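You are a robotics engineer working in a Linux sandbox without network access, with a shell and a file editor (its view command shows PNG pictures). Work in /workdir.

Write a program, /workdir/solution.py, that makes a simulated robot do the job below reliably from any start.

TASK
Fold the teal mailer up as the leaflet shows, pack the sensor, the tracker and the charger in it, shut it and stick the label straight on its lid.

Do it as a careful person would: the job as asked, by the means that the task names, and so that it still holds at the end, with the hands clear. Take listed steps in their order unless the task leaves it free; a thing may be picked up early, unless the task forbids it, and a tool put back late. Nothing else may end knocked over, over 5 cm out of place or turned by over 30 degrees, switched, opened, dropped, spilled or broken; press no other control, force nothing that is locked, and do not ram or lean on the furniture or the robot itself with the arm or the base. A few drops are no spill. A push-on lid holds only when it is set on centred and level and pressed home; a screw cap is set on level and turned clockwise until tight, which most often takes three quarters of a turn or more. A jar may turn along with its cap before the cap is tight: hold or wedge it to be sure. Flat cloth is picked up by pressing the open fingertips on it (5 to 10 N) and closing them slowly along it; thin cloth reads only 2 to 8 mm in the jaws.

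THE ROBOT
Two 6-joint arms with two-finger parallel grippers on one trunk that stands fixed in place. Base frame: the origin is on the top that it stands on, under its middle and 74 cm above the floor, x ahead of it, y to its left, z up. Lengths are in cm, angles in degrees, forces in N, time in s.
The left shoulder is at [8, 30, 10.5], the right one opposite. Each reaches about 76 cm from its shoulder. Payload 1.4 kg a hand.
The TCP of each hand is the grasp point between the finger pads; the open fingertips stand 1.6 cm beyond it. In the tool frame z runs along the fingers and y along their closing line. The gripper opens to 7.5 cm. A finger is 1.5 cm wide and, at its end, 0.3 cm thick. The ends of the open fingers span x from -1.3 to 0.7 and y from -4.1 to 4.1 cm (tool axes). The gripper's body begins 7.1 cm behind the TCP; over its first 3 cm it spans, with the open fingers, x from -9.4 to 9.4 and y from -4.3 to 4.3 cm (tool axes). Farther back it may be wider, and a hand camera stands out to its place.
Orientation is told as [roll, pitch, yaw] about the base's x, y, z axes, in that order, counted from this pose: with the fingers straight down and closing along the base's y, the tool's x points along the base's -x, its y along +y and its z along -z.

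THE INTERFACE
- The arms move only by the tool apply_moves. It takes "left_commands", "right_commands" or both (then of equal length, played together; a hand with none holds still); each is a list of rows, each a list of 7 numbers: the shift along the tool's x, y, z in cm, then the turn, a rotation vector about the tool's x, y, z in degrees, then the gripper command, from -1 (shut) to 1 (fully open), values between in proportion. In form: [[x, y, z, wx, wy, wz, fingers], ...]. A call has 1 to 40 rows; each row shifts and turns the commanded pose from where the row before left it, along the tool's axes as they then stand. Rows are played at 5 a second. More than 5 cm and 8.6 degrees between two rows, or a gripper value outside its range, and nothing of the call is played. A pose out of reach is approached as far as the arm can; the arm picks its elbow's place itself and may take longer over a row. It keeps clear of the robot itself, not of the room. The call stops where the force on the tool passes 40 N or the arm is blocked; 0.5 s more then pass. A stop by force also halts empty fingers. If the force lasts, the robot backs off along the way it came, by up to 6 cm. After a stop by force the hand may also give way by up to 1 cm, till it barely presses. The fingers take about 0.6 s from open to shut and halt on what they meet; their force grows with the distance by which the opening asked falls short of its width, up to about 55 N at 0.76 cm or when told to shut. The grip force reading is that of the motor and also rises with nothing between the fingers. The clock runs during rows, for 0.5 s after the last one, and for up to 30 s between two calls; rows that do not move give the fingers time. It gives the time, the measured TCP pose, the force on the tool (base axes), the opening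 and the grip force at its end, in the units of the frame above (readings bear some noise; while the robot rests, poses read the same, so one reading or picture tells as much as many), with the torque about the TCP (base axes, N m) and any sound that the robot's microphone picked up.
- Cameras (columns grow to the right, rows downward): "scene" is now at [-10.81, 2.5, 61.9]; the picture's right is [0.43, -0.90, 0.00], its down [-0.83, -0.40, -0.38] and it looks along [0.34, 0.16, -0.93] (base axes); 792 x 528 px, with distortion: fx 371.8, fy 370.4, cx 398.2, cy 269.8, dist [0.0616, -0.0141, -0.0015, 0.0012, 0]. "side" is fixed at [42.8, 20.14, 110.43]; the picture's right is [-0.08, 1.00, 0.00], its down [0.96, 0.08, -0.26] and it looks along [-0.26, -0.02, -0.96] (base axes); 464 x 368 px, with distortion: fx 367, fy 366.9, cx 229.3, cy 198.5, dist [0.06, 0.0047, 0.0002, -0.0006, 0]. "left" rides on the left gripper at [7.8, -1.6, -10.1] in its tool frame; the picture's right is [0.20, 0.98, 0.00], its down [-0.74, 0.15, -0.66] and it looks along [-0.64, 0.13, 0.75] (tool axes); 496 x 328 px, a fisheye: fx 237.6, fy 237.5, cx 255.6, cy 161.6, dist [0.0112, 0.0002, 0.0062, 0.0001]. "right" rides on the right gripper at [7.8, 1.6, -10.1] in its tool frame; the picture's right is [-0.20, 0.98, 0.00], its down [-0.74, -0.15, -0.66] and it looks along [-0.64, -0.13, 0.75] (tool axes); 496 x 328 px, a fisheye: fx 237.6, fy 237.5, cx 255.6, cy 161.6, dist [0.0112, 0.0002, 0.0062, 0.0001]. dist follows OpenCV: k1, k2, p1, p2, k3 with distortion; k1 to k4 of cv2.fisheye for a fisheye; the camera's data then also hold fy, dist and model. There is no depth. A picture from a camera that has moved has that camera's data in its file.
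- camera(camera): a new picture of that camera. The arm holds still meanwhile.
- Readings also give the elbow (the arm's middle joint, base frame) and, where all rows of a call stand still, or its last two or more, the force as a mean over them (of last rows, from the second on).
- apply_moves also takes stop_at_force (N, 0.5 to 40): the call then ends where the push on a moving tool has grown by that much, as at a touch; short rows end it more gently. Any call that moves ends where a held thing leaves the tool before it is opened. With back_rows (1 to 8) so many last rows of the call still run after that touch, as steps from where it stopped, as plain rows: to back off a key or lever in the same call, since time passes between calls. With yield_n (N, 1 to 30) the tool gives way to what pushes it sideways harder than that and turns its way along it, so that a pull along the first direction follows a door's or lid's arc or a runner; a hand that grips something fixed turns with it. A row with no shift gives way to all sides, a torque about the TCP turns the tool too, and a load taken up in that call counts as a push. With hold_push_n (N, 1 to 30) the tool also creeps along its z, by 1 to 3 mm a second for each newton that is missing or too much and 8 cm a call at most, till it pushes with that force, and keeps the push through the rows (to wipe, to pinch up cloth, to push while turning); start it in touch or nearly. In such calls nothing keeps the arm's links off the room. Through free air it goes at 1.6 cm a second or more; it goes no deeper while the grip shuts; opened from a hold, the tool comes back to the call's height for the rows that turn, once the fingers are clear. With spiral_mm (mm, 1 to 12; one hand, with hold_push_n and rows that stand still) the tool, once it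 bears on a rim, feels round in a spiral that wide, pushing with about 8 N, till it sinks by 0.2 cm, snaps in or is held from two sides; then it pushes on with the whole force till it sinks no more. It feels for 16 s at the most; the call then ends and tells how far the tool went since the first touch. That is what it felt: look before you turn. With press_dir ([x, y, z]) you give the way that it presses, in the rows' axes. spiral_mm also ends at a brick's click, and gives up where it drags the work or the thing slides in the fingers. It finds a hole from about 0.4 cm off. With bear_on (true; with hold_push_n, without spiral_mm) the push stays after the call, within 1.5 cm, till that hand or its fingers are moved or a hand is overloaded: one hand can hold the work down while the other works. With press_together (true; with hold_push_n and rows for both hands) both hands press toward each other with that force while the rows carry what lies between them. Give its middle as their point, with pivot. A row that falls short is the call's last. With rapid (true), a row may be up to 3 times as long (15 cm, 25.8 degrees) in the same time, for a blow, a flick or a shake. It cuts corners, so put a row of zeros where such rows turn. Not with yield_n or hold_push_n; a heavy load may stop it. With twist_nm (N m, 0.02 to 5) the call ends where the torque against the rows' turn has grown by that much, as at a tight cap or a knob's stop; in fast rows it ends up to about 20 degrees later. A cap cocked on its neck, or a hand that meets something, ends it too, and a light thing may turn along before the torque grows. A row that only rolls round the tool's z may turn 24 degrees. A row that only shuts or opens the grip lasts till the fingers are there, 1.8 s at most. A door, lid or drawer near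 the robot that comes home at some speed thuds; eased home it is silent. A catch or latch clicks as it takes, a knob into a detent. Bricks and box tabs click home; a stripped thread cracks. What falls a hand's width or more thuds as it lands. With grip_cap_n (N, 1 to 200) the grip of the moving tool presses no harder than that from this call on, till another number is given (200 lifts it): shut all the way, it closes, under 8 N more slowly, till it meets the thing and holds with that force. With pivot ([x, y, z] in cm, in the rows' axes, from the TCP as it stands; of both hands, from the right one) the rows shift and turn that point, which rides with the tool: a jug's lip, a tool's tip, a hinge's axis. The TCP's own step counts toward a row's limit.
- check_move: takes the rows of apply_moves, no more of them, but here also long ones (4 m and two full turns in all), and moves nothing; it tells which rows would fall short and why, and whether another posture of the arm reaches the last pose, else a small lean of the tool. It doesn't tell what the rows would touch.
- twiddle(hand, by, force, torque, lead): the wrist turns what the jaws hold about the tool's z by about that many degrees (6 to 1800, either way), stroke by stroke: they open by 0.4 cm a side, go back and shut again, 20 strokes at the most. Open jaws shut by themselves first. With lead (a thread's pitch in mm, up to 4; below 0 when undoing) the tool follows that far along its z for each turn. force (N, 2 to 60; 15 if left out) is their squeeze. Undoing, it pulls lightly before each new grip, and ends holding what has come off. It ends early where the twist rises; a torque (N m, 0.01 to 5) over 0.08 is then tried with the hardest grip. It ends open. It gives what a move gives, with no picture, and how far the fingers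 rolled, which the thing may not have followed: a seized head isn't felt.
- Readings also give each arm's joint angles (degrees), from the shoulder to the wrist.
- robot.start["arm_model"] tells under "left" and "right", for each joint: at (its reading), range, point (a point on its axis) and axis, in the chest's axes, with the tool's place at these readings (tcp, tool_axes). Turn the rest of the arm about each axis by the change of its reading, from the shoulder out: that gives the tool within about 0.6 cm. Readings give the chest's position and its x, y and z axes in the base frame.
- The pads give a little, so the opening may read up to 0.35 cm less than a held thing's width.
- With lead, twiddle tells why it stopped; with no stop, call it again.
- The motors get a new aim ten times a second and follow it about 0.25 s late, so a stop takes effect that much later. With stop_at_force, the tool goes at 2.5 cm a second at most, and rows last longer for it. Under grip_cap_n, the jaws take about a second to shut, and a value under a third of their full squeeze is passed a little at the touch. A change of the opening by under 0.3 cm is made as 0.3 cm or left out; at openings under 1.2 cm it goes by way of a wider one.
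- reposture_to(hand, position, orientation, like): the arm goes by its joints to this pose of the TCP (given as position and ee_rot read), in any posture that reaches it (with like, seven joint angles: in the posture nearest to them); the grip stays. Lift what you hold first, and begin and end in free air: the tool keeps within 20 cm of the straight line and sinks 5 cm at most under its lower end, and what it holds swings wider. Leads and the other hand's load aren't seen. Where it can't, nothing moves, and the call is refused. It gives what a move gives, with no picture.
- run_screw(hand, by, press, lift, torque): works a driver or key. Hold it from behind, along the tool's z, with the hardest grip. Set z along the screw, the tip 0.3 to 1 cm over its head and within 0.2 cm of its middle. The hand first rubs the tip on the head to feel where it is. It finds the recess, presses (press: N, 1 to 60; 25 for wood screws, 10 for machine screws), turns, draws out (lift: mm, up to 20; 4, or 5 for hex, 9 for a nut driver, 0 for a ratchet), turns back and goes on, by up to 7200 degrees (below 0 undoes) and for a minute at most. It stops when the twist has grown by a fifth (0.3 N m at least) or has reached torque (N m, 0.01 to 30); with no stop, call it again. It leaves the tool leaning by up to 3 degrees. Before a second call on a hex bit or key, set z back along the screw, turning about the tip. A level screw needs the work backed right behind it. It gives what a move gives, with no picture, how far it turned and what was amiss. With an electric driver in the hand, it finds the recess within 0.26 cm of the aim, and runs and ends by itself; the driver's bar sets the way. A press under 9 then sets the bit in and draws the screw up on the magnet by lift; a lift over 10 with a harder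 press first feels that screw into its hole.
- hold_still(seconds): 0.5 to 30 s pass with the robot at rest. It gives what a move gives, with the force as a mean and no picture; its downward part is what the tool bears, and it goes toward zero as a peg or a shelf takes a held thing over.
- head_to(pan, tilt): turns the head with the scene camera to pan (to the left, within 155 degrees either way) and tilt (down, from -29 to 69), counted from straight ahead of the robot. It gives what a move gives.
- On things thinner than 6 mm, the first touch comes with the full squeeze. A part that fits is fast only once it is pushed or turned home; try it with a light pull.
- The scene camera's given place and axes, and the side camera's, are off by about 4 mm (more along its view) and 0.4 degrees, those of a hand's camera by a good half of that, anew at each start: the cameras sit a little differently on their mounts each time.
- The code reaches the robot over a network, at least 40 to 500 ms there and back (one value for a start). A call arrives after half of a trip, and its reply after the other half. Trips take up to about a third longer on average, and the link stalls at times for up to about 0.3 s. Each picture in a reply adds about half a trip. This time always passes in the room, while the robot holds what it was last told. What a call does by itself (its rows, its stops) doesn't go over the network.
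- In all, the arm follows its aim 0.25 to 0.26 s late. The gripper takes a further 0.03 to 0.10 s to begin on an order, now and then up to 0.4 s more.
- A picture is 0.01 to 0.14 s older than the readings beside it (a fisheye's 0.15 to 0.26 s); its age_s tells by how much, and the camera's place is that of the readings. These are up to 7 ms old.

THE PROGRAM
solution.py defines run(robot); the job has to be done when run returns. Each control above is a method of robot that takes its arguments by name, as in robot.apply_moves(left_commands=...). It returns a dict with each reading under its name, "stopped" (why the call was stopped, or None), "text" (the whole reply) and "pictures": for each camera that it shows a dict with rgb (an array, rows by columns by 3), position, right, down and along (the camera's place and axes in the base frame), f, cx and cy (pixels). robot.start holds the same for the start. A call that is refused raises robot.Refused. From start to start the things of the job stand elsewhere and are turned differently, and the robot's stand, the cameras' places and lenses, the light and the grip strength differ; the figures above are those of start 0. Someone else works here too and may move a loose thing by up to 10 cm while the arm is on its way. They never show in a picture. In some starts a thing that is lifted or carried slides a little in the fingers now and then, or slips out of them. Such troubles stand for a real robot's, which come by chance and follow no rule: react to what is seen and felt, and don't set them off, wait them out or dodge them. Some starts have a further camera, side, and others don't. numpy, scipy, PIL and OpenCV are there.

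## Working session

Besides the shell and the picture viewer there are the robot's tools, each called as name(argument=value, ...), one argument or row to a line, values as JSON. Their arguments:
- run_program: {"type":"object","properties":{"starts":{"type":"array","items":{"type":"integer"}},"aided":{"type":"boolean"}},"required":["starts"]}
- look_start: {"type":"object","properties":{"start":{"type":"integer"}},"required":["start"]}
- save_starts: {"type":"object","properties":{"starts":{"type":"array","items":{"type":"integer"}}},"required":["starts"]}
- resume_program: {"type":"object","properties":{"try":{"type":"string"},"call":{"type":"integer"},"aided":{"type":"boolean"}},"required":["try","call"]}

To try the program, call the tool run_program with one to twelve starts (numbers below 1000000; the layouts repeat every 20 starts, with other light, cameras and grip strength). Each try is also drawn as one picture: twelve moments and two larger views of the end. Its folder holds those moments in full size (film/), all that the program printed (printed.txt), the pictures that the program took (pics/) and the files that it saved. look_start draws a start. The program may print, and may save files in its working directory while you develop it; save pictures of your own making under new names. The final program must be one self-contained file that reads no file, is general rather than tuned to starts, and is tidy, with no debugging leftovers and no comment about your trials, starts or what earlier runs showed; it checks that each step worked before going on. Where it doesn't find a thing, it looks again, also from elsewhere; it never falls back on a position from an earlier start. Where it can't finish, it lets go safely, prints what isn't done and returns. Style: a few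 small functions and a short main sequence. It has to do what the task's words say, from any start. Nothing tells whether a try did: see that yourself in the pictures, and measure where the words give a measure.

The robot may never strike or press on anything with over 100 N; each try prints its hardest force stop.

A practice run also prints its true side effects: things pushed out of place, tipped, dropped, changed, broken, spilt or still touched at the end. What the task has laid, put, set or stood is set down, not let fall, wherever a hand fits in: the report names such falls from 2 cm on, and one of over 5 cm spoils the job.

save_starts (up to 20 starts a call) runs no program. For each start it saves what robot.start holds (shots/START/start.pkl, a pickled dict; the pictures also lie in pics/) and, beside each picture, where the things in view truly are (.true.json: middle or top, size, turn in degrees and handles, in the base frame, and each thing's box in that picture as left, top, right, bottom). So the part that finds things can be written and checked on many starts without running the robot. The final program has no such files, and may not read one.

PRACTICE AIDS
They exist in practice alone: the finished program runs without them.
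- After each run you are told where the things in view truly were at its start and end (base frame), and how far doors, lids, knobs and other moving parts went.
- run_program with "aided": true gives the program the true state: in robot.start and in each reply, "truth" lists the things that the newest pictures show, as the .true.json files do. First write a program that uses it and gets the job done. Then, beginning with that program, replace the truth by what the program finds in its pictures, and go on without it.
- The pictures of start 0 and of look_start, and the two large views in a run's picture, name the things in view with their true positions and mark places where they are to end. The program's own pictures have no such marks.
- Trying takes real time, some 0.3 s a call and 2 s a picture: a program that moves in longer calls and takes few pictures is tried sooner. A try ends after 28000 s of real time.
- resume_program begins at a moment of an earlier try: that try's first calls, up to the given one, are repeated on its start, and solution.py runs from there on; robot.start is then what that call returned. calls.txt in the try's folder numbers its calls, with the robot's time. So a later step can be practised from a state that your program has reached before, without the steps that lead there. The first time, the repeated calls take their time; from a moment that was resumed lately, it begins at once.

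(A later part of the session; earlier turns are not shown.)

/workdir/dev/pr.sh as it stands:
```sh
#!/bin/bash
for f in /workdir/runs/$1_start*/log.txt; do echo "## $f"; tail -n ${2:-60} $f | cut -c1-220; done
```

run_program(
  starts=[5,14,11,19],
  aided=true,
)

```text
start 5: the program ran to its end; ended at 67 s after 61 calls; force stops 0; side effects: kit label is still touched; kit mailer leaflet is still touched; picture: runs/038_start5/film.png
truly, at the start (base frame, cm): teal mailer middle [20.9, 21.1, 0.2], turned 89.0 degrees; sensor middle [22.9, -8.3, 0.9], turned 99.0 degrees; teal mailer inside top [20.5, 21.1, 0.3], turned 89.0 degrees; tracker middle [13.7, -9.1, 0.9], turned 117.0 degrees; charger middle [3.3, -13.0, 0.9], turned 123.0 degrees; label middle [5.5, 50.1, 7.5], turned 108.0 degrees; teal mailer right front ear middle [29.7, 33.0, 0.2], turned to -0.0 degrees (shut 90.0, open 0.0); teal mailer front wall middle [29.6, 21.0, 0.2], turned to 0.0 degrees (shut 90.0, open 0.0); teal mailer right outer wall middle [21.0, 34.1, 0.2], turned to -0.0 degrees (shut 90.0, open 0.0); teal mailer right wall top middle [21.1, 37.6, 0.2], turned to 0.0 degrees (shut 90.0, open 0.0); teal mailer right inner wall middle [21.1, 41.1, 0.2], turned to 0.0 degrees (shut 90.0, open 0.0); teal mailer left front ear middle [29.4, 9.1, 0.2], turned to -0.0 degrees (shut 90.0, open 0.0); teal mailer right back ear middle [12.3, 33.2, 0.2], turned to 0.0 degrees (shut 90.0, open 0.0); teal mailer left outer wall middle [20.7, 8.1, 0.2], turned to -0.0 degrees (shut 90.0, open 0.0); teal mailer back wall middle [12.1, 21.2, 0.2], turned to -0.0 degrees (shut 90.0, open 0.0); teal mailer left wall top middle [20.7, 4.7, 0.2], turned to 0.0 degrees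 (shut 90.0, open 0.0)
truly, at the end (base frame, cm): teal mailer middle [20.9, 21.1, 0.2], turned 89.0 degrees; sensor middle [22.9, -8.3, 0.9], turned 99.0 degrees; teal mailer inside top [20.5, 21.1, 0.3], turned 89.0 degrees; tracker middle [13.7, -9.1, 0.9], turned 117.0 degrees; charger middle [3.3, -13.0, 0.9], turned 123.0 degrees; label middle [21.8, 22.4, 7.7], turned -93.0 degrees; teal mailer left outer wall middle [20.7, 8.1, 0.2], turned to -0.0 degrees (shut 90.0, open 0.0); teal mailer left wall top middle [20.7, 4.7, 0.2], turned to 0.0 degrees (shut 90.0, open 0.0); teal mailer left back ear middle [12.1, 9.2, 0.2], turned to 0.0 degrees (shut 90.0, open 0.0); teal mailer left inner wall middle [20.6, 1.2, 0.2], turned to 0.0 degrees (shut 90.0, open 0.0); teal mailer left front ear middle [29.4, 9.1, 0.2], turned to -0.0 degrees (shut 90.0, open 0.0); teal mailer back wall middle [12.1, 21.2, 0.2], turned to -0.0 degrees (shut 90.0, open 0.0); teal mailer front wall middle [29.6, 21.0, 0.2], turned to 0.0 degrees (shut 90.0, open 0.0); teal mailer right outer wall middle [21.0, 34.1, 0.2], turned to -0.0 degrees (shut 90.0, open 0.0); teal mailer right back ear middle [12.3, 33.2, 0.2], turned to 0.0 degrees (shut 90.0, open 0.0); teal mailer left lid wing middle [3.3, 10.3, 0.2], turned to 0.0 degrees (shut 90.0, open 0.0)
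truly, parts that move: teal mailer right front ear turns from 90 (shut) to 0 (open) degrees: -0 at the start, -0 to -0 on the way, -0 at the end; teal mailer front wall turns from 90 (shut) to 0 (open) degrees: 0 at the start, 0 to 0 on the way, 0 at the end; teal mailer right outer wall turns from 90 (shut) to 0 (open) degrees: -0 at the start, -0 to -0 on the way, -0 at the end; teal mailer right wall top turns from 90 (shut) to 0 (open) degrees: 0 at the start, 0 to 0 on the way, 0 at the end; teal mailer right inner wall turns from 90 (shut) to 0 (open) degrees: 0 at the start, 0 to 0 on the way, 0 at the end; teal mailer left front ear turns from 90 (shut) to 0 (open) degrees: -0 at the start, -0 to -0 on the way, -0 at the end; teal mailer right back ear turns from 90 (shut) to 0 (open) degrees: 0 at the start, 0 to 0 on the way, 0 at the end; teal mailer left outer wall turns from 90 (shut) to 0 (open) degrees: -0 at the start, -0 to -0 on the way, -0 at the end

start 14: the program ran to its end; ended at 52 s after 44 calls; force stops 0; side effects: none; picture: runs/038_start14/film.png
truly, at the start (base frame, cm): teal mailer middle [23.5, 13.0, 0.2], turned 101.0 degrees; sensor middle [26.9, -18.1, 0.9], turned 127.0 degrees; teal mailer inside top [23.1, 12.9, 0.3], turned 101.0 degrees; tracker middle [17.2, -13.2, 0.9], turned 103.0 degrees; charger middle [7.6, -14.6, 0.9], turned 119.0 degrees; label middle [3.7, 45.2, 7.5], turned 58.0 degrees; teal mailer right front ear middle [29.7, 26.4, 0.2], turned to -0.0 degrees (shut 90.0, open 0.0); teal mailer front wall middle [32.1, 14.7, 0.2], turned to 0.0 degrees (shut 90.0, open 0.0); teal mailer right outer wall middle [21.0, 25.8, 0.2], turned to -0.0 degrees (shut 90.0, open 0.0);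 teal mailer right wall top middle [20.3, 29.2, 0.2], turned to 0.0 degrees (shut 90.0, open 0.0); teal mailer right inner wall middle [19.7, 32.6, 0.2], turned to 0.0 degrees (shut 90.0, open 0.0); teal mailer left inner wall middle [27.2, -6.5, 0.2], turned to 0.0 degrees (shut 90.0, open 0.0); teal mailer left front ear middle [34.2, 2.9, 0.2], turned to -0.0 degrees (shut 90.0, open 0.0); teal mailer right back ear middle [12.7, 23.1, 0.2], turned to 0.0 degrees (shut 90.0, open 0.0); teal mailer left wall top middle [26.6, -3.2, 0.2], turned to 0.0 degrees (shut 90.0, open 0.0); teal mailer back wall middle [14.8, 11.3, 0.2], turned to -0.0 degrees (shut 90.0, open 0.0)
truly, at the end (base frame, cm): teal mailer middle [23.5, 13.0, 0.2], turned 101.0 degrees; sensor middle [26.9, -18.1, 0.9], turned 127.0 degrees; teal mailer inside top [23.1, 12.9, 0.3], turned 101.0 degrees; tracker middle [17.2, -13.2, 0.9], turned 103.0 degrees; charger middle [7.6, -14.6, 0.9], turned 119.0 degrees; label middle [3.7, 45.2, 7.5], turned 58.0 degrees; teal mailer left outer wall middle [25.9, 0.2, 0.2], turned to -0.0 degrees (shut 90.0, open 0.0); teal mailer left back ear middle [17.2, -0.4, 0.2], turned to 0.0 degrees (shut 90.0, open 0.0); teal mailer left wall top middle [26.6, -3.2, 0.2], turned to 0.0 degrees (shut 90.0, open 0.0); teal mailer right outer wall middle [21.0, 25.8, 0.2], turned to -0.0 degrees (shut 90.0, open 0.0); teal mailer right wall top middle [20.3, 29.2, 0.2], turned to 0.0 degrees (shut 90.0, open 0.0); teal mailer right front ear middle [29.7, 26.4, 0.2], turned to -0.0 degrees (shut 90.0, open 0.0); teal mailer left inner wall middle [27.2, -6.5, 0.2], turned to 0.0 degrees (shut 90.0, open 0.0); teal mailer right inner wall middle [19.7, 32.6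, 0.2], turned to 0.0 degrees (shut 90.0, open 0.0); teal mailer left front ear middle [34.2, 2.9, 0.2], turned to -0.0 degrees (shut 90.0, open 0.0); teal mailer back wall middle [14.8, 11.3, 0.2], turned to -0.0 degrees (shut 90.0, open 0.0)
truly, parts that move: teal mailer right front ear turns from 90 (shut) to 0 (open) degrees: -0 at the start, -0 to -0 on the way, -0 at the end; teal mailer front wall turns from 90 (shut) to 0 (open) degrees: 0 at the start, 0 to 0 on the way, 0 at the end; teal mailer right outer wall turns from 90 (shut) to 0 (open) degrees: -0 at the start, -0 to -0 on the way, -0 at the end; teal mailer right wall top turns from 90 (shut) to 0 (open) degrees: 0 at the start, 0 to 0 on the way, 0 at the end; teal mailer right inner wall turns from 90 (shut) to 0 (open) degrees: 0 at the start, 0 to 0 on the way, 0 at the end; teal mailer left inner wall turns from 90 (shut) to 0 (open) degrees: 0 at the start, 0 to 0 on the way, 0 at the end; teal mailer left front ear turns from 90 (shut) to 0 (open) degrees: -0 at the start, -0 to -0 on the way, -0 at the end; teal mailer right back ear turns from 90 (shut) to 0 (open) degrees: 0 at the start, 0 to 0 on the way, 0 at the end

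start 11: the program ran to its end; ended at 86 s after 75 calls; force stops 0; side effects: none; picture: runs/038_start11/film.png
truly, at the start (base frame, cm): teal mailer middle [25.8, 9.1, 0.2], turned 92.0 degrees; sensor middle [24.7, -21.1, 0.9], turned 88.0 degrees; teal mailer inside top [25.4, 9.1, 0.3], turned 92.0 degrees; tracker middle [13.4, -19.8, 0.9], turned 118.0 degrees; charger middle [1.3, -14.4, 0.9], turned 87.0 degrees; label middle [13.2, 53.2, 7.5], turned 119.0 degrees; teal mailer right front ear middle [34.1, 21.3, 0.2], turned to -0.0 degrees (shut 90.0, open 0.0); teal mailer right inner wall middle [25.3, 29.0, 0.2], turned to 0.0 degrees (shut 90.0, open 0.0); teal mailer right wall top middle [25.4, 25.6, 0.2], turned to 0.0 degrees (shut 90.0, open 0.0); teal mailer right outer wall middle [25.5, 22.1, 0.2], turned to -0.0 degrees (shut 90.0, open 0.0); teal mailer front wall middle [34.6, 9.3, 0.2], turned to -0.0 degrees (shut 90.0, open 0.0); teal mailer left inner wall middle [26.4, -10.8, 0.2], turned to 0.0 degrees (shut 90.0, open 0.0); teal mailer right back ear middle [16.8, 20.8, 0.2], turned to 0.0 degrees (shut 90.0, open 0.0); teal mailer left wall top middle [26.3, -7.4, 0.2], turned to 0.0 degrees (shut 90.0, open 0.0); teal mailer left front ear middle [34.8, -2.6, 0.2], turned to -0.0 degrees (shut 90.0, open 0.0); teal mailer left outer wall middle [26.2, -3.9, 0.2], turned to -0.0 degrees (shut 90.0, open 0.0)
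truly, at the end (base frame, cm): teal mailer middle [25.9, 9.3, 0.2], turned 92.0 degrees; sensor middle [24.7, -21.1, 0.9], turned 88.0 degrees; teal mailer inside top [25.5, 9.3, 0.3], turned 92.0 degrees; tracker middle [13.4, -19.8, 0.9], turned 118.0 degrees; charger middle [1.3, -14.4, 0.9], turned 87.0 degrees; label middle [13.2, 53.2, 7.5], turned 119.0 degrees; teal mailer right inner wall middle [25.3, 29.2, 0.2], turned to -0.0 degrees (shut 90.0, open 0.0); teal mailer right wall top middle [25.4, 25.8, 0.2], turned to -0.0 degrees (shut 90.0, open 0.0); teal mailer right front ear middle [34.2, 21.6, 0.2], turned to 0.0 degrees (shut 90.0, open 0.0); teal mailer right outer wall middle [25.5, 22.3, 0.2], turned to 0.0 degrees (shut 90.0, open 0.0); teal mailer right back ear middle [16.9, 21.0, 0.2], turned to 0.0 degrees (shut 90.0, open 0.0); teal mailer left inner wall middle [26.5, -10.6, 0.2], turned to -0.0 degrees (shut 90.0, open 0.0); teal mailer front wall middle [34.7, 9.6, 0.2], turned to 0.0 degrees (shut 90.0, open 0.0); label feeder middle [9.7, 51.2, 3.8], turned 119.0 degrees; teal mailer left wall top middle [26.4, -7.2, 0.2], turned to -0.0 degrees (shut 90.0, open 0.0); teal mailer right lid wing middle [8.1, 19.8, 0.2], turned to -0.0 degrees (shut 90.0, open 0.0)
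truly, parts that move: teal mailer right front ear turns from 90 (shut) to 0 (open) degrees: -0 at the start, -0 to -0 on the way, 0 at the end; teal mailer right inner wall turns from 90 (shut) to 0 (open) degrees: 0 at the start, 0 to 0 on the way, -0 at the end; teal mailer right wall top turns from 90 (shut) to 0 (open) degrees: 0 at the start, 0 to 0 on the way, -0 at the end; teal mailer right outer wall turns from 90 (shut) to 0 (open) degrees: -0 at the start, -0 to -0 on the way, 0 at the end; teal mailer front wall turns from 90 (shut) to 0 (open) degrees: -0 at the start, -0 to -0 on the way, 0 at the end; teal mailer left inner wall turns from 90 (shut) to 0 (open) degrees: 0 at the start, 0 to 0 on the way, -0 at the end; teal mailer right back ear turns from 90 (shut) to 0 (open) degrees: 0 at the start, 0 to 0 on the way, 0 at the end; teal mailer left wall top turns from 90 (shut) to 0 (open) degrees: 0 at the start, 0 to 0 on the way, -0 at the end

start 19: the program ran to its end; ended at 82 s after 53 calls; force stops 0; side effects: kit label is still touched; picture: runs/038_start19/film.png
truly, at the start (base frame, cm): teal mailer middle [21.4, 17.8, 0.2], turned 63.0 degrees; sensor middle [22.4, -6.0, 0.9], turned 99.0 degrees; teal mailer inside top [21.0, 17.9, 0.3], turned 63.0 degrees; tracker middle [24.0, -15.1, 0.9], turned 115.0 degrees; charger middle [7.7, -10.0, 0.9], turned 86.0 degrees; label middle [8.6, 51.9, 7.5], turned 65.0 degrees; teal mailer right front ear middle [34.5, 24.6, 0.2], turned to -0.0 degrees (shut 90.0, open 0.0); teal mailer right inner wall middle [30.4, 35.5, 0.2], turned to 0.0 degrees (shut 90.0, open 0.0); teal mailer right wall top middle [28.8, 32.5, 0.2], turned to 0.0 degrees (shut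 90.0, open 0.0); teal mailer right outer wall middle [27.2, 29.4, 0.2], turned to -0.0 degrees (shut 90.0, open 0.0); teal mailer front wall middle [29.2, 13.8, 0.2], turned to 0.0 degrees (shut 90.0, open 0.0); teal mailer right back ear middle [19.1, 32.4, 0.2], turned to 0.0 degrees (shut 90.0, open 0.0); teal mailer back wall middle [13.5, 21.7, 0.2], turned to -0.0 degrees (shut 90.0, open 0.0); teal mailer right lid wing middle [10.8, 35.5, 0.2], turned to 0.0 degrees (shut 90.0, open 0.0); teal mailer left front ear middle [23.7, 3.2, 0.2], turned to -0.0 degrees (shut 90.0, open 0.0); teal mailer left outer wall middle [15.5, 6.2, 0.2], turned to -0.0 degrees (shut 90.0, open 0.0)
truly, at the end (base frame, cm): teal mailer middle [21.4, 17.8, 0.2], turned 63.0 degrees; sensor middle [22.4, -6.0, 0.9], turned 99.0 degrees; teal mailer inside top [21.0, 17.9, 0.3], turned 63.0 degrees; tracker middle [24.0, -15.1, 0.9], turned 115.0 degrees; charger middle [7.7, -10.0, 0.9], turned 86.0 degrees; label middle [23.0, 19.4, 10.6], turned -84.0 degrees; teal mailer left outer wall middle [15.5, 6.2, 0.2], turned to -0.0 degrees (shut 90.0, open 0.0); teal mailer left front ear middle [23.7, 3.2, 0.2], turned to -0.0 degrees (shut 90.0, open 0.0); teal mailer left wall top middle [14.0, 3.1, 0.2], turned to 0.0 degrees (shut 90.0, open 0.0); teal mailer left inner wall middle [12.4, 0.0, 0.2], turned to 0.0 degrees (shut 90.0, open 0.0); teal mailer front wall middle [29.2, 13.8, 0.2], turned to 0.0 degrees (shut 90.0, open 0.0); teal mailer left back ear middle [8.2, 11.0, 0.2], turned to 0.0 degrees (shut 90.0, open 0.0); teal mailer back wall middle [13.5, 21.7, 0.2], turned to -0.0 degrees (shut 90.0, open 0.0); teal mailer right outer wall middle [27.2, 29.4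, 0.2], turned to -0.0 degrees (shut 90.0, open 0.0); teal mailer right back ear middle [19.1, 32.4, 0.2], turned to 0.0 degrees (shut 90.0, open 0.0); teal mailer right front ear middle [34.5, 24.6, 0.2], turned to -0.0 degrees (shut 90.0, open 0.0)
truly, parts that move: teal mailer right front ear turns from 90 (shut) to 0 (open) degrees: -0 at the start, -0 to -0 on the way, -0 at the end; teal mailer right inner wall turns from 90 (shut) to 0 (open) degrees: 0 at the start, 0 to 0 on the way, 0 at the end; teal mailer right wall top turns from 90 (shut) to 0 (open) degrees: 0 at the start, 0 to 0 on the way, 0 at the end; teal mailer right outer wall turns from 90 (shut) to 0 (open) degrees: -0 at the start, -0 to -0 on the way, -0 at the end; teal mailer front wall turns from 90 (shut) to 0 (open) degrees: 0 at the start, 0 to 0 on the way, 0 at the end; teal mailer right back ear turns from 90 (shut) to 0 (open) degrees: 0 at the start, 0 to 0 on the way, 0 at the end; teal mailer back wall turns from 90 (shut) to 0 (open) degrees: -0 at the start, -0 to -0 on the way, -0 at the end; teal mailer right lid wing turns from 90 (shut) to 0 (open) degrees: 0 at the start, 0 to 0 on the way, 0 at the end
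```

```bash
cd /workdir; dev/pr.sh 038 60 | sed "s/'size': \[6.0, 8.5, 0.0\], //" | cut -c1-200
```

```text
## /workdir/runs/038_start11/log.txt
34.000000000000085 [26.07  8.87  1.41 -0.19  0.04 -0.02 -0.13 -0.17  0.31] [-0.43  0.04 -0.15 -5.12  0.04 -2.68] [-0.05 -0.25 -0.03  0.99  1.98  4.09]
== 1 survey call 16 t 24.5 cpu 4
  T 18  box [25.8, 9.1, 0.2] 2 tilt 0
65 -45 0 0.75
22 34.5 l aim [ 3.6 -1.   9.1] is [ 3.6 -0.9  9.2] rot 0 F [-6.  1. -2.] w 3.26
  L 24 near {'centre': [13.2, 53.2, 7.5], 'yaw': 119.0, 'tilt': 0, 'foot_top_z': [7.4, 7.6]} gap 3.26
25 36.2 l aim [2.9 0.8 7.5] is [3.  0.9 7.4] rot 0 F [ 6. -1. -1.] w 3.26
  L 26 at {'centre': [13.2, 53.2, 7.5], 'yaw': 119.0, 'tilt': 0, 'foot_top_z': [7.4, 7.6]} gap 3.26
27 38.1 l aim [2.9 0.8 7.5] is [3.5 1.4 8.1] rot 3 F [ 2. -1.  2.] w 0.0
  L 29 shut {'centre': [13.2, 53.2, 7.5], 'yaw': 119.0, 'tilt': 0, 'foot_top_z': [7.4, 7.6]} gap 0.0
30 39.6 l aim [2.9 0.8 9. ] is [2.9 1.2 9.3] rot 1 F [-1. -1. -3.] w 0.0
  L 32 up {'centre': [13.2, 53.2, 7.5], 'yaw': 119.0, 'tilt': 0, 'foot_top_z': [7.4, 7.6]} gap 0.0
33 41.4 l aim [ 2.9  0.8 11. ] is [ 3.   1.  11.3] rot 1 F [ 4. -2.  2.] w 0.0
  L 35 up2 {'centre': [13.2, 53.2, 7.5], 'yaw': 119.0, 'tilt': 0, 'foot_top_z': [7.4, 7.6]} gap 0.0
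40 56.4 l aim [1.6 0.8 8.4] is [2.  0.2 7.4] rot 3 F [ 3.  2. -2.] w 0.0
  L 43 hover {'centre': [13.2, 53.2, 7.5], 'yaw': 119.0, 'tilt': 0, 'foot_top_z': [7.4, 7.6]} gap 0.0
     ? IK left 0.9 [ 37. -39. 173. -14.  64. -77.]
44 58.9 l aim [1.6 0.7 4.4] is [2.2 0.2 3.6] rot 5 F [1. 2. 3.] w 0.0
  L 47 lay 35 {'centre': [13.2, 53.2, 7.5], 'yaw': 119.0, 'tilt': 0, 'foot_top_z': [7.4, 7.6]} gap 0.0
     ? IK left 1.7 [ 38. -37. 173. -12.  64. -78.]
48 60.7 l aim [2.4 0.8 3. ] is [2.8 0.5 2.7] rot 8 F [-2. -1.  1.] w 0.0
  L 51 lay 22 {'centre': [13.2, 53.2, 7.5], 'yaw': 119.0, 'tilt': 0, 'foot_top_z': [7.4, 7.6]} gap 0.0
     ? IK left 2.6 [ 38. -32. 173. -13.  63. -79.]
52 62.7 l aim [2.8 0.7 1.3] is [3.3 0.3 0.8] rot 11 F [-1. -0.  4.] w 0.0
  L 55 lay 8 {'centre': [13.2, 53.2, 7.5], 'yaw': 119.0, 'tilt': 0, 'foot_top_z': [7.4, 7.6]} gap 0.0
56 66.3 r aim [-2.  -0.   0.3] is [-2.3  0.8  0.4] rot 2 F [-1.  2. 14.] w 3.01
  L 59 pressed {'centre': [13.2, 53.2, 7.5], 'yaw': 119.0, 'tilt': 0, 'foot_top_z': [7.4, 7.6]} gap 0.0
     ? IK left 2.6 [ 38. -32. 173. -13.  63. -79.]
  L 63 open {'centre': [13.2, 53.2, 7.5], 'yaw': 119.0, 'tilt': 0, 'foot_top_z': [7.4, 7.6]} gap 0.79
     ? IK left 3.7 [ 47. -48. 173.   4.  72. -74.]
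64 70.7 l aim [6.3 0.7 1.3] is [6.8 0.4 1. ] rot 14 F [-1. -1. -2.] w 0.79
  L 67 out {'centre': [13.2, 53.2, 7.5], 'yaw': 119.0, 'tilt': 0, 'foot_top_z': [7.4, 7.6]} gap 0.79
     ? IK left 3.7 [ 50. -72. 169.  17.  75. -70.]
  L 72 free {'centre': [13.2, 53.2, 7.5], 'yaw': 119.0, 'tilt': 0, 'foot_top_z': [7.4, 7.6]} gap 0.79
  L 74 end {'centre': [13.2, 53.2, 7.5], 'yaw': 119.0, 'tilt': 0, 'foot_top_z': [7.4, 7.6]} gap 0.79
25.8 9.1
== 2 stick_label call 75 t 86.2 cpu 2
## /workdir/runs/038_start14/log.txt
33.85000000000008 [23.55 12.85 10.96  0.22  0.2  -0.57 -0.08  0.12  0.02] [ 0.01 -0.06 -0.05 -0.02  1.33 -1.69] [-0.43 -0.01  0.01  1.77 -2.08  1.27]
== 1 survey call 16 t 24.4 cpu 4
  T 18  box [23.5, 13.0, 0.2] 11 tilt 0
60 30 20 -0.5
22 33.5 l aim [3.8 0.3 9.7] is [3.6 0.1 9.8] rot 1 F [-1.  3.  0.] w 3.17
  L 24 near {'centre': [3.7, 45.2, 7.5], 'yaw': 58.0, 'tilt': 0, 'foot_top_z': [7.4, 7.6]} gap 3.17
26 36.1 l aim [ 2.9 -0.5  7.5] is [ 2.8 -0.5  7.5] rot 1 F [-1. -0.  3.] w 3.17
  L 27 at {'centre': [3.7, 45.2, 7.5], 'yaw': 58.0, 'tilt': 0, 'foot_top_z': [7.4, 7.6]} gap 3.17
28 38.1 l aim [ 2.9 -0.5  7.5] is [ 3.3 -0.5  7.3] rot 1 F [1. 1. 4.] w 0.0
  L 30 shut {'centre': [3.7, 45.2, 7.3], 'yaw': 58.0, 'tilt': 2, 'foot_top_z': [6.9, 7.7]} gap 0.0
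31 39.5 l aim [ 2.9 -0.5  9. ] is [ 3.3 -0.1  8.8] rot 2 F [ 0.  0. -4.] w 0.0
  L 33 up {'centre': [3.7, 45.2, 7.5], 'yaw': 58.0, 'tilt': 0, 'foot_top_z': [7.5, 7.6]} gap 0.0
34 41.2 l aim [ 2.9 -0.5 11. ] is [ 2.5 -0.1 11. ] rot 2 F [ 1.  1. -3.] w 0.0
  L 36 up2 {'centre': [3.7, 45.2, 7.5], 'yaw': 58.0, 'tilt': 0, 'foot_top_z': [7.5, 7.6]} gap 0.0
     ! 37 46.4 left hand out of reach, ap: row 20 (row 20: the arm would meet the other arm; short by 1.6 cm and 
     ! 38 47.2 left hand out of reach, ap: row 1 (row 1: the arm would meet the other arm; short by 1.7 cm and 5.
     ! 39 48.0 left hand out of reach, ap: row 1 (row 1: the arm would meet the other arm; short by 1.9 cm and 6.
     ! 40 48.8 left hand out of reach, ap: row 1 (row 1: the arm would meet the other arm; short by 2.6 cm and 8.
     ! 41 49.6 left hand out of reach, ap: row 1 (row 1: the arm would meet the other arm; short by 2.3 cm and 8.
     ! 42 50.4 left hand out of reach, ap: row 1 (row 1: the arm would meet the other arm; short by 2.3 cm and 8.
     ! 43 51.2 left hand out of reach, ap: row 1 (row 1: the arm would meet the other arm; short by 2.3 cm and 8.
     ! 44 52.0 left hand out of reach, ap: row 1 (row 1: the arm would meet the other arm; short by 2.0 cm and 7.
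STUCK the arm was held up (left hand out of reach, approached as far as the arm can: row 1 (row 1: the arm would meet the other arm; short by 2.0 cm and 7.0 degrees))
## /workdir/runs/038_start19/log.txt
33.85000000000008 [ 21.28  17.48 -26.75   0.08  -0.12  -0.03   0.12   0.06  -0.03] [-0.02 -0.31 -0.04  1.24  0.29 -3.16] [-0.15 -0.37  0.06  2.86  0.43 -1.61]
== 1 survey call 16 t 30.9 cpu 4
  T 18  box [21.4, 17.8, 0.2] -27 tilt 0
20 -15 0 0.25
21 40.3 l aim [ 5.2 -0.4  8.3] is [ 5.1 -0.3  8.3] rot 0 F [-3. -3. -0.] w 3.16
  L 23 near {'centre': [8.6, 51.9, 7.5], 'yaw': 65.0, 'tilt': 0, 'foot_top_z': [7.4, 7.6]} gap 3.16
26 46.0 l aim [2.9 0.3 7.5] is [2.8 0.2 7.6] rot 0 F [ 2.  3. -1.] w 3.16
  L 27 at {'centre': [8.6, 51.9, 7.5], 'yaw': 65.0, 'tilt': 0, 'foot_top_z': [7.4, 7.6]} gap 3.16
28 48.7 l aim [2.9 0.3 7.5] is [2.8 0.1 8.1] rot 1 F [2. 3. 1.] w 0.03
  L 30 shut {'centre': [8.5, 51.9, 8.0], 'yaw': 64.0, 'tilt': 0, 'foot_top_z': [7.5, 8.5]} gap 0.03
31 51.7 l aim [2.9 0.3 9. ] is [3.1 0.5 9.1] rot 1 F [ 1.  1. -3.] w 0.03
  L 33 up {'centre': [8.9, 52.1, 8.5], 'yaw': 64.0, 'tilt': 12, 'foot_top_z': [7.5, 9.5]} gap 0.03
34 54.7 l aim [ 2.9  0.3 11. ] is [ 2.9  0.5 11.3] rot 1 F [ 1. -2. -2.] w 0.03
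  L 36 up2 {'centre': [9.2, 52.1, 9.7], 'yaw': 64.0, 'tilt': 31, 'foot_top_z': [7.5, 12.0]} gap 0.03
     ! 38 66.5 left hand out of reach, ap: row 2 (row 2: the arm would meet the robot's body; short by 0.6 cm and
     ! 39 67.7 left hand out of reach, ap: row 1 (row 1: the arm would meet the robot's body; short by 0.8 cm and
     ! 40 68.8 left hand out of reach, ap: row 1 (row 1: the arm would meet the robot's body; short by 1.0 cm and
     ! 41 70.0 left hand out of reach, ap: row 1 (row 1: the arm would meet the robot's body; short by 1.6 cm and
     ! 42 71.1 left hand out of reach, ap: row 1 (row 1: the arm would meet the robot's body; short by 1.5 cm and
42 71.1 l aim [ 0.5 -0.9 12.6] is [ 0.5 -0.9 12.6] rot 0 F [-1.  1.  2.] w 0.03
  L 45 hover {'centre': [23.0, 19.4, 10.6], 'yaw': -84.0, 'tilt': 49, 'foot_top_z': [7.4, 13.8]} gap 0.03
     ! 46 74.1 left hand out of reach, ap: row 1 (row 1: the arm would meet the robot's body; short by 1.0 cm and
     ! 47 75.3 left hand out of reach, ap: row 1 (row 1: the arm would meet the robot's body; short by 1.7 cm and
     ! 48 76.4 left hand out of reach, ap: row 1 (row 1: the arm would meet the robot's body; short by 2.4 cm and
     ! 49 77.6 left hand out of reach, ap: row 1 (row 1: the arm would meet the robot's body; short by 1.6 cm and
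     ! 50 78.7 left hand out of reach, ap: row 1 (row 1: the arm would meet the robot's body; short by 1.9 cm and
     ! 51 79.8 left hand out of reach, ap: row 1 (row 1: the arm would meet the robot's body; short by 2.4 cm and
     ! 52 81.0 left hand out of reach, ap: row 1 (row 1: the arm would meet the robot's body; short by 2.7 cm and
     ! 53 82.1 left hand out of reach, ap: row 1 (row 1: the arm would meet the robot's body; short by 2.0 cm and
STUCK the arm was held up (left hand out of reach, approached as far as the arm can: row 1 (row 1: the arm would meet the robot's body; short by 2.0 cm and 6.0 degrees))
## /workdir/runs/038_start5/log.txt
34.20000000000009 [21.01 20.8  -0.48  0.28 -0.18  0.13  0.05  0.29 -0.06] [ 0.18 -0.05 -0.07 -1.02  3.48  1.74] [-0.05 -0.43  0.03  1.16 -0.19 -4.13]
== 1 survey call 16 t 23.6 cpu 4
  T 18  box [20.9, 21.1, 0.2] -1 tilt 0
35 -45 0 0.75
22 32.5 l aim [ 4.3 -1.   8.5] is [ 4.3 -0.8  8.6] rot 1 F [-5. -1.  1.] w 3.23
  L 24 near {'centre': [5.5, 50.1, 7.5], 'yaw': 108.0, 'tilt': 0, 'foot_top_z': [7.4, 7.6]} gap 3.23
26 35.0 l aim [2.9 0.8 7.5] is [2.8 0.9 7.5] rot 0 F [ 5.  0. -0.] w 3.23
  L 27 at {'centre': [5.5, 50.1, 7.5], 'yaw': 108.0, 'tilt': 0, 'foot_top_z': [7.4, 7.6]} gap 3.23
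28 36.8 l aim [2.9 0.8 7.5] is [2.6 1.  8.9] rot 3 F [ 5. -2.  4.] w 0.03
  L 30 shut {'centre': [5.3, 50.0, 8.3], 'yaw': 107.0, 'tilt': 1, 'foot_top_z': [7.5, 9.1]} gap 0.03
31 38.2 l aim [2.9 0.8 9. ] is [3.3 1.3 9.6] rot 2 F [ 0. -0. -2.] w 0.03
  L 33 up {'centre': [5.9, 50.6, 8.7], 'yaw': 107.0, 'tilt': 12, 'foot_top_z': [7.5, 9.9]} gap 0.03
34 39.7 l aim [ 2.9  0.8 11. ] is [ 2.9  1.  11.4] rot 1 F [ 6. -1.  1.] w 0.03
  L 36 up2 {'centre': [5.9, 50.2, 9.6], 'yaw': 108.0, 'tilt': 28, 'foot_top_z': [7.5, 11.8]} gap 0.03
     ! 38 52.5 left hand out of reach, ap: row 16 (row 16: the arm would meet the robot's body; short by 1.2 cm a
     ! 39 53.5 left hand out of reach, ap: row 1 (row 1: the arm would meet the robot's body; short by 1.7 cm and
39 53.5 l aim [1.9 0.7 9.6] is [1.9 0.7 9.6] rot 0 F [-1. -1.  4.] w 0.03
  L 42 hover {'centre': [21.8, 22.5, 7.7], 'yaw': -93.0, 'tilt': 44, 'foot_top_z': [4.4, 11.1]} gap 0.03
     ? IK left 4.1 [ -10.  -87.  167.   70.   41. -115.]
     ! 43 54.6 left hand out of reach, ap: row 1 (row 1: the arm would meet the robot's body; short by 1.1 cm and
     ? IK left 4.1 [ -10.  -87.  167.   70.   41. -115.]
     ! 44 55.4 left hand out of reach, ap: row 1 (row 1: the arm would meet the robot's body; short by 1.6 cm and
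     ? IK left 4.1 [ -10.  -87.  167.   70.   41. -115.]
     ! 45 56.3 left hand out of reach, ap: row 1 (row 1: the arm would meet the robot's body; short by 2.3 cm and
     ? IK left 4.1 [ -10.  -87.  167.   70.   41. -115.]
     ! 46 57.1 left hand out of reach, ap: row 1 (row 1: the arm would meet the robot's body; short by 2.9 cm and
     ? IK left 4.1 [ -10.  -87.  167.   70.   41. -115.]
     ! 47 57.9 left hand out of reach, ap: row 1 (row 1: the arm would meet the robot's body; short by 3.9 cm and
     ? IK left 4.1 [ -10.  -87.  167.   70.   41. -115.]
     ! 48 58.7 left hand out of reach, ap: row 1 (row 1: the arm would meet the robot's body; short by 2.5 cm and
     ? IK left 4.1 [ -10.  -87.  167.   70.   41. -115.]
     ! 49 59.5 left hand out of reach, ap: row 1 (row 1: the arm would meet the robot's body; short by 3.0 cm and
     ? IK left 4.1 [ -10.  -87.  167.   70.   41. -115.]
     ! 50 60.3 left hand out of reach, ap: row 1 (row 1: the arm would meet the robot's body; short by 3.0 cm and
50 60.3 l aim [1.8 0.7 9.6] is [1.8 0.7 9.6] rot 0 F [-1. -1.  4.] w 0.03
  L 53 lay 35 {'centre': [21.8, 22.5, 7.7], 'yaw': -93.0, 'tilt': 44, 'foot_top_z': [4.4, 11.1]} gap 0.03
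     ? IK left 5.4 [  -9.  -87.  168.   75.   43. -115.]
     ! 54 61.4 left hand out of reach, ap: row 1 (row 1: the arm would meet the robot's body; short by 0.9 cm and
     ? IK left 5.4 [  -9.  -87.  168.   75.   43. -115.]
     ! 55 62.2 left hand out of reach, ap: row 1 (row 1: the arm would meet the robot's body; short by 1.6 cm and
     ? IK left 5.4 [  -9.  -87.  168.   75.   43. -115.]
     ! 56 63.1 left hand out of reach, ap: row 1 (row 1: the arm would meet the robot's body; short by 2.4 cm and
     ? IK left 5.4 [  -9.  -87.  168.   75.   43. -115.]
     ! 57 63.9 left hand out of reach, ap: row 1 (row 1: the arm would meet the robot's body; short by 3.2 cm and
     ? IK left 5.4 [  -9.  -87.  168.   75.   43. -115.]
     ! 58 64.8 left hand out of reach, ap: row 1 (row 1: the arm would meet the robot's body; short by 4.4 cm and
     ? IK left 5.4 [  -9.  -87.  168.   75.   43. -115.]
     ! 59 65.6 left hand out of reach, ap: row 1 (row 1: the arm would meet the robot's body; short by 2.9 cm and
     ? IK left 5.4 [  -9.  -87.  168.   75.   43. -115.]
     ! 60 66.4 left hand out of reach, ap: row 1 (row 1: the arm would meet the robot's body; short by 3.3 cm and
     ? IK left 5.4 [  -9.  -87.  168.   75.   43. -115.]
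     ! 61 67.2 left hand out of reach, ap: row 1 (row 1: the arm would meet the robot's body; short by 4.0 cm and
STUCK the arm was held up (left hand out of reach, approached as far as the arm can: row 1 (row 1: the arm would meet the robot's body; short by 4.0 cm and 5.0 degrees))
```

View /workdir/runs/038_start5/film.png

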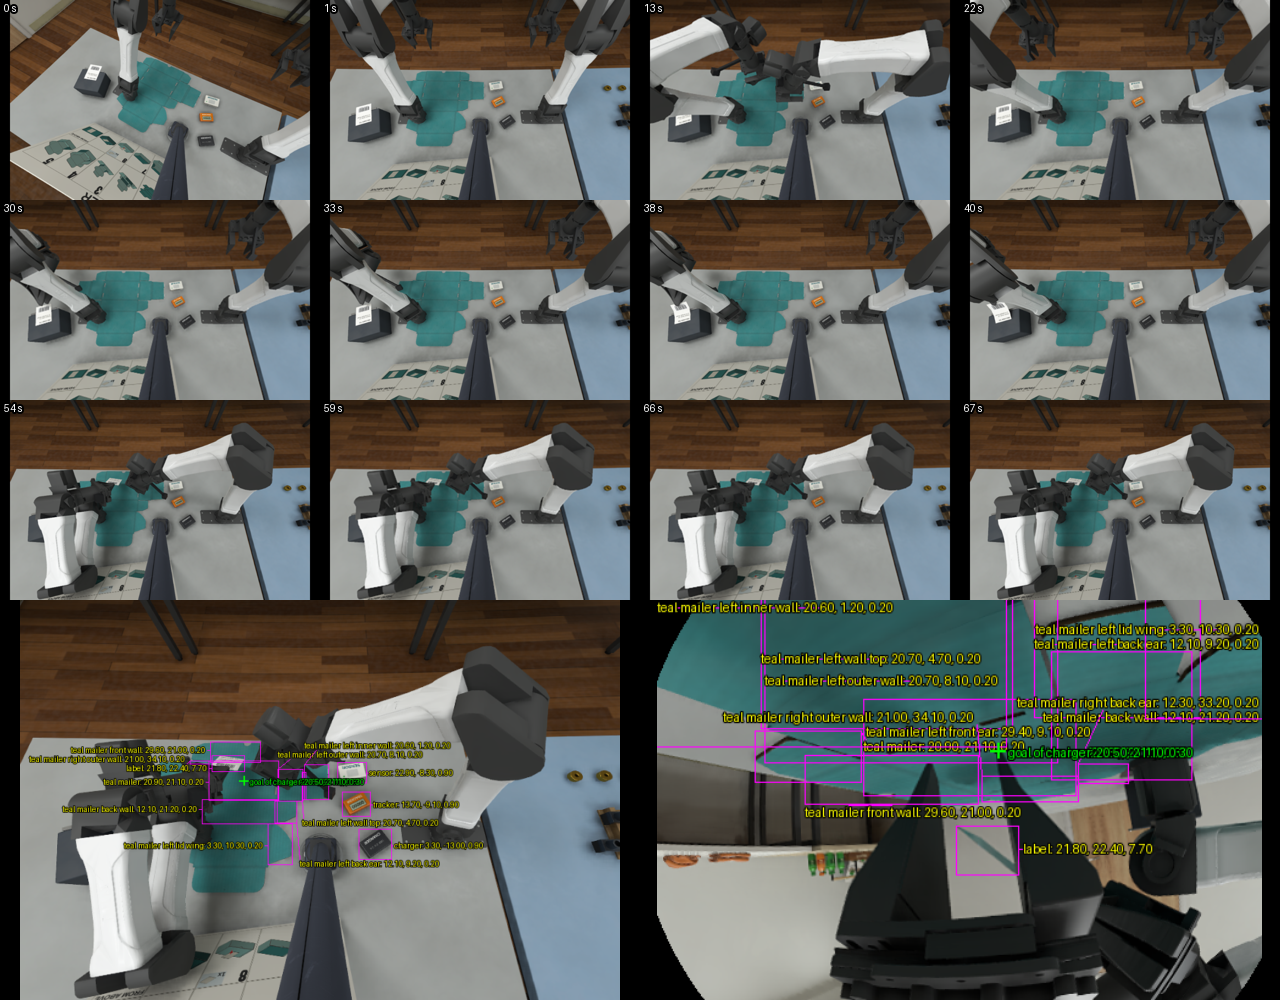

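```bash
cd /workdir; python3 - <<'E'
import cv2,numpy as np
rows=[]
for s,ns in ((5,(24,27,30,36)),(19,(23,27,30,36)),(11,(24,26,29,32)),(14,(24,27,30,33))):
    ims=[]
    for n in ns:
        im=cv2.imread(f'runs/038_start{s}/pics/{n:03d}_left.png')
        im=cv2.resize(im[20:260,110:400],None,fx=1.3,fy=1.3,interpolation=cv2.INTER_CUBIC); cv2.putText(im,f'{s}:{n}',(4,16),0,.6,(0,0,255),2); ims.append(im)
    rows.append(np.hstack(ims))
cv2.imwrite('view/a.png',np.vstack(rows))
E
```

```text
[ WARN:0@0.008] global loadsave.cpp:275 findDecoder imread_('runs/038_start5/pics/024_left.png'): can't open/read file: check file path/integrity
Traceback (most recent call last):
  File "<stdin>", line 7, in <module>
TypeError: 'NoneType' object is not subscriptable
```

View /workdir/view/a.png

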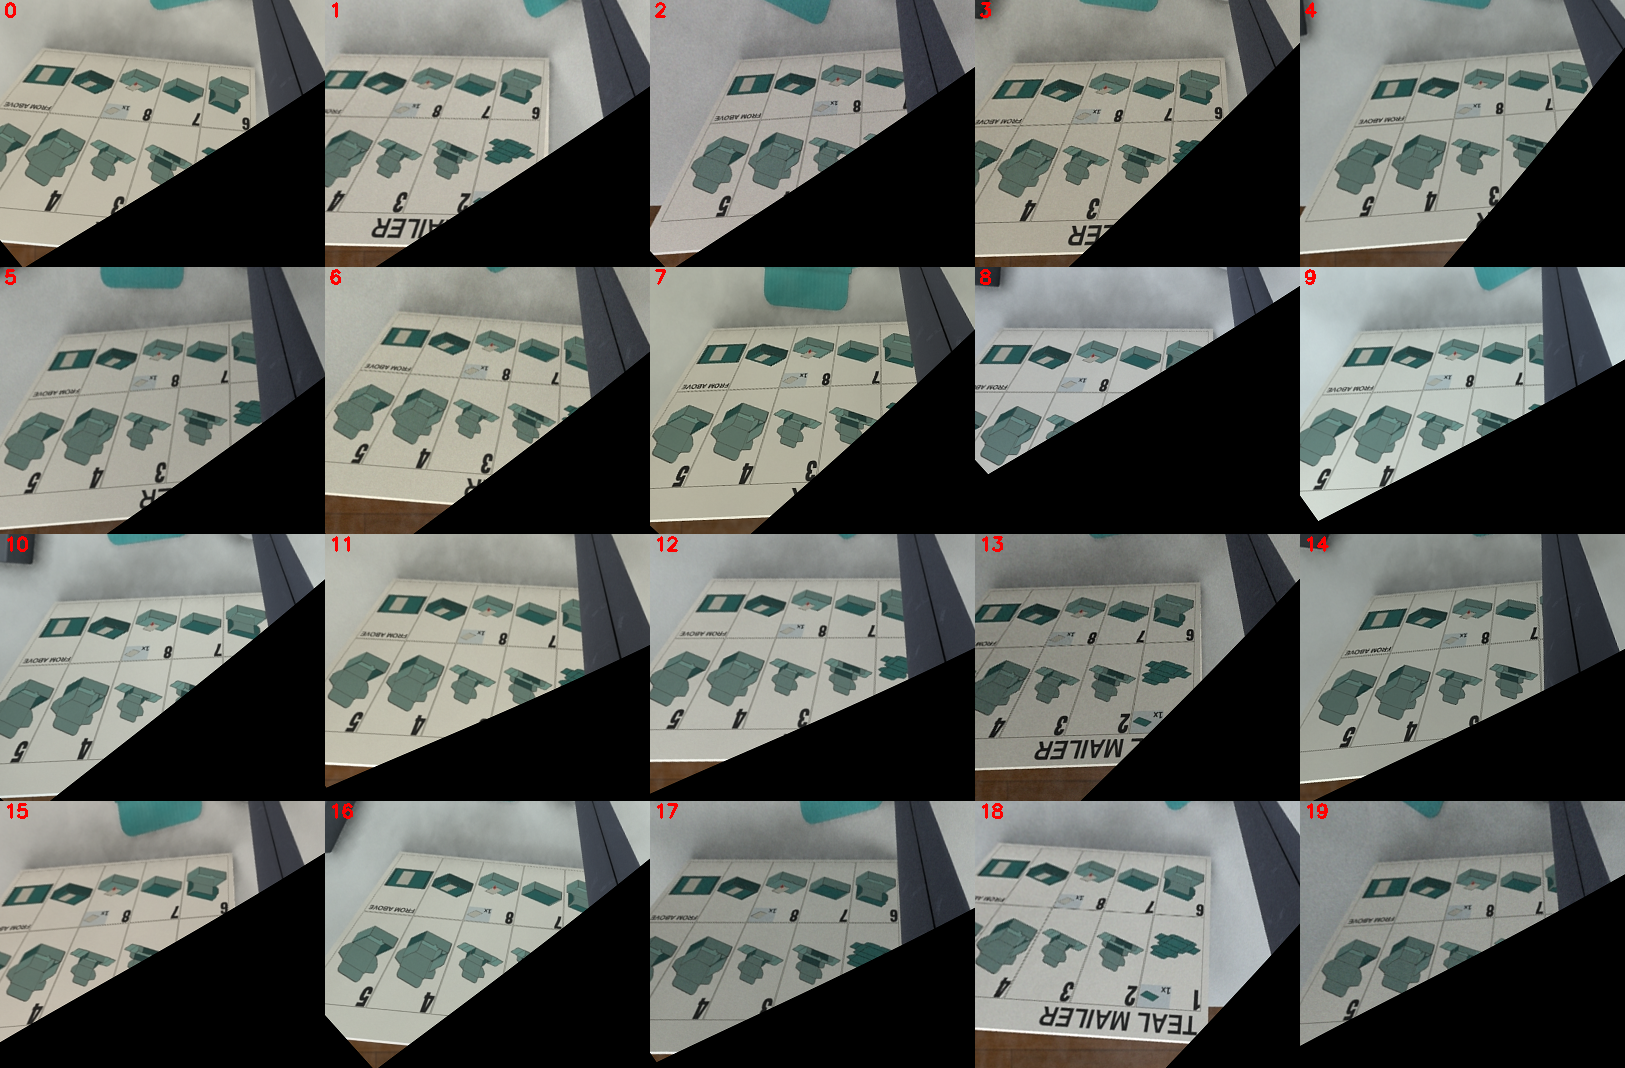

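```bash
cd /workdir; ls runs/038_start5/pics | grep png | tr '\n' ' '; python3 - <<'E'
import cv2,numpy as np,glob
rows=[]
for s in (5,19,11,14):
    ims=[]
    fs=sorted(glob.glob(f'runs/038_start{s}/pics/*_left.png'))
    fs=[f for f in fs if int(f.split('/')[-1][:3])>19]
    for f in [fs[i] for i in (0,1,2,4)]:
        im=cv2.imread(f)
        im=cv2.resize(im[20:260,110:400],None,fx=1.3,fy=1.3,interpolation=cv2.INTER_CUBIC); cv2.putText(im,f'{s}:{f[-12:-9]}',(4,16),0,.6,(0,0,255),2); ims.append(im)
    rows.append(np.hstack(ims))
cv2.imwrite('view/a.png',np.vstack(rows))
E
```

```text
000_left.png 000_right.png 000_scene.png 000_side.png 002_scene.png 004_left.png 005_right.png 008_left.png 009_right.png 011_left.png 012_right.png 015_left.png 016_right.png 020_side.png 021_scene.png 027_scene.png 028_left.png 031_left.png 033_scene.png 034_left.png 036_scene.png 037_left.png 039_scene.png 040_left.png 045_scene.png 046_left.png 047_right.png 057_scene.png 058_left.png 059_right.png 
```

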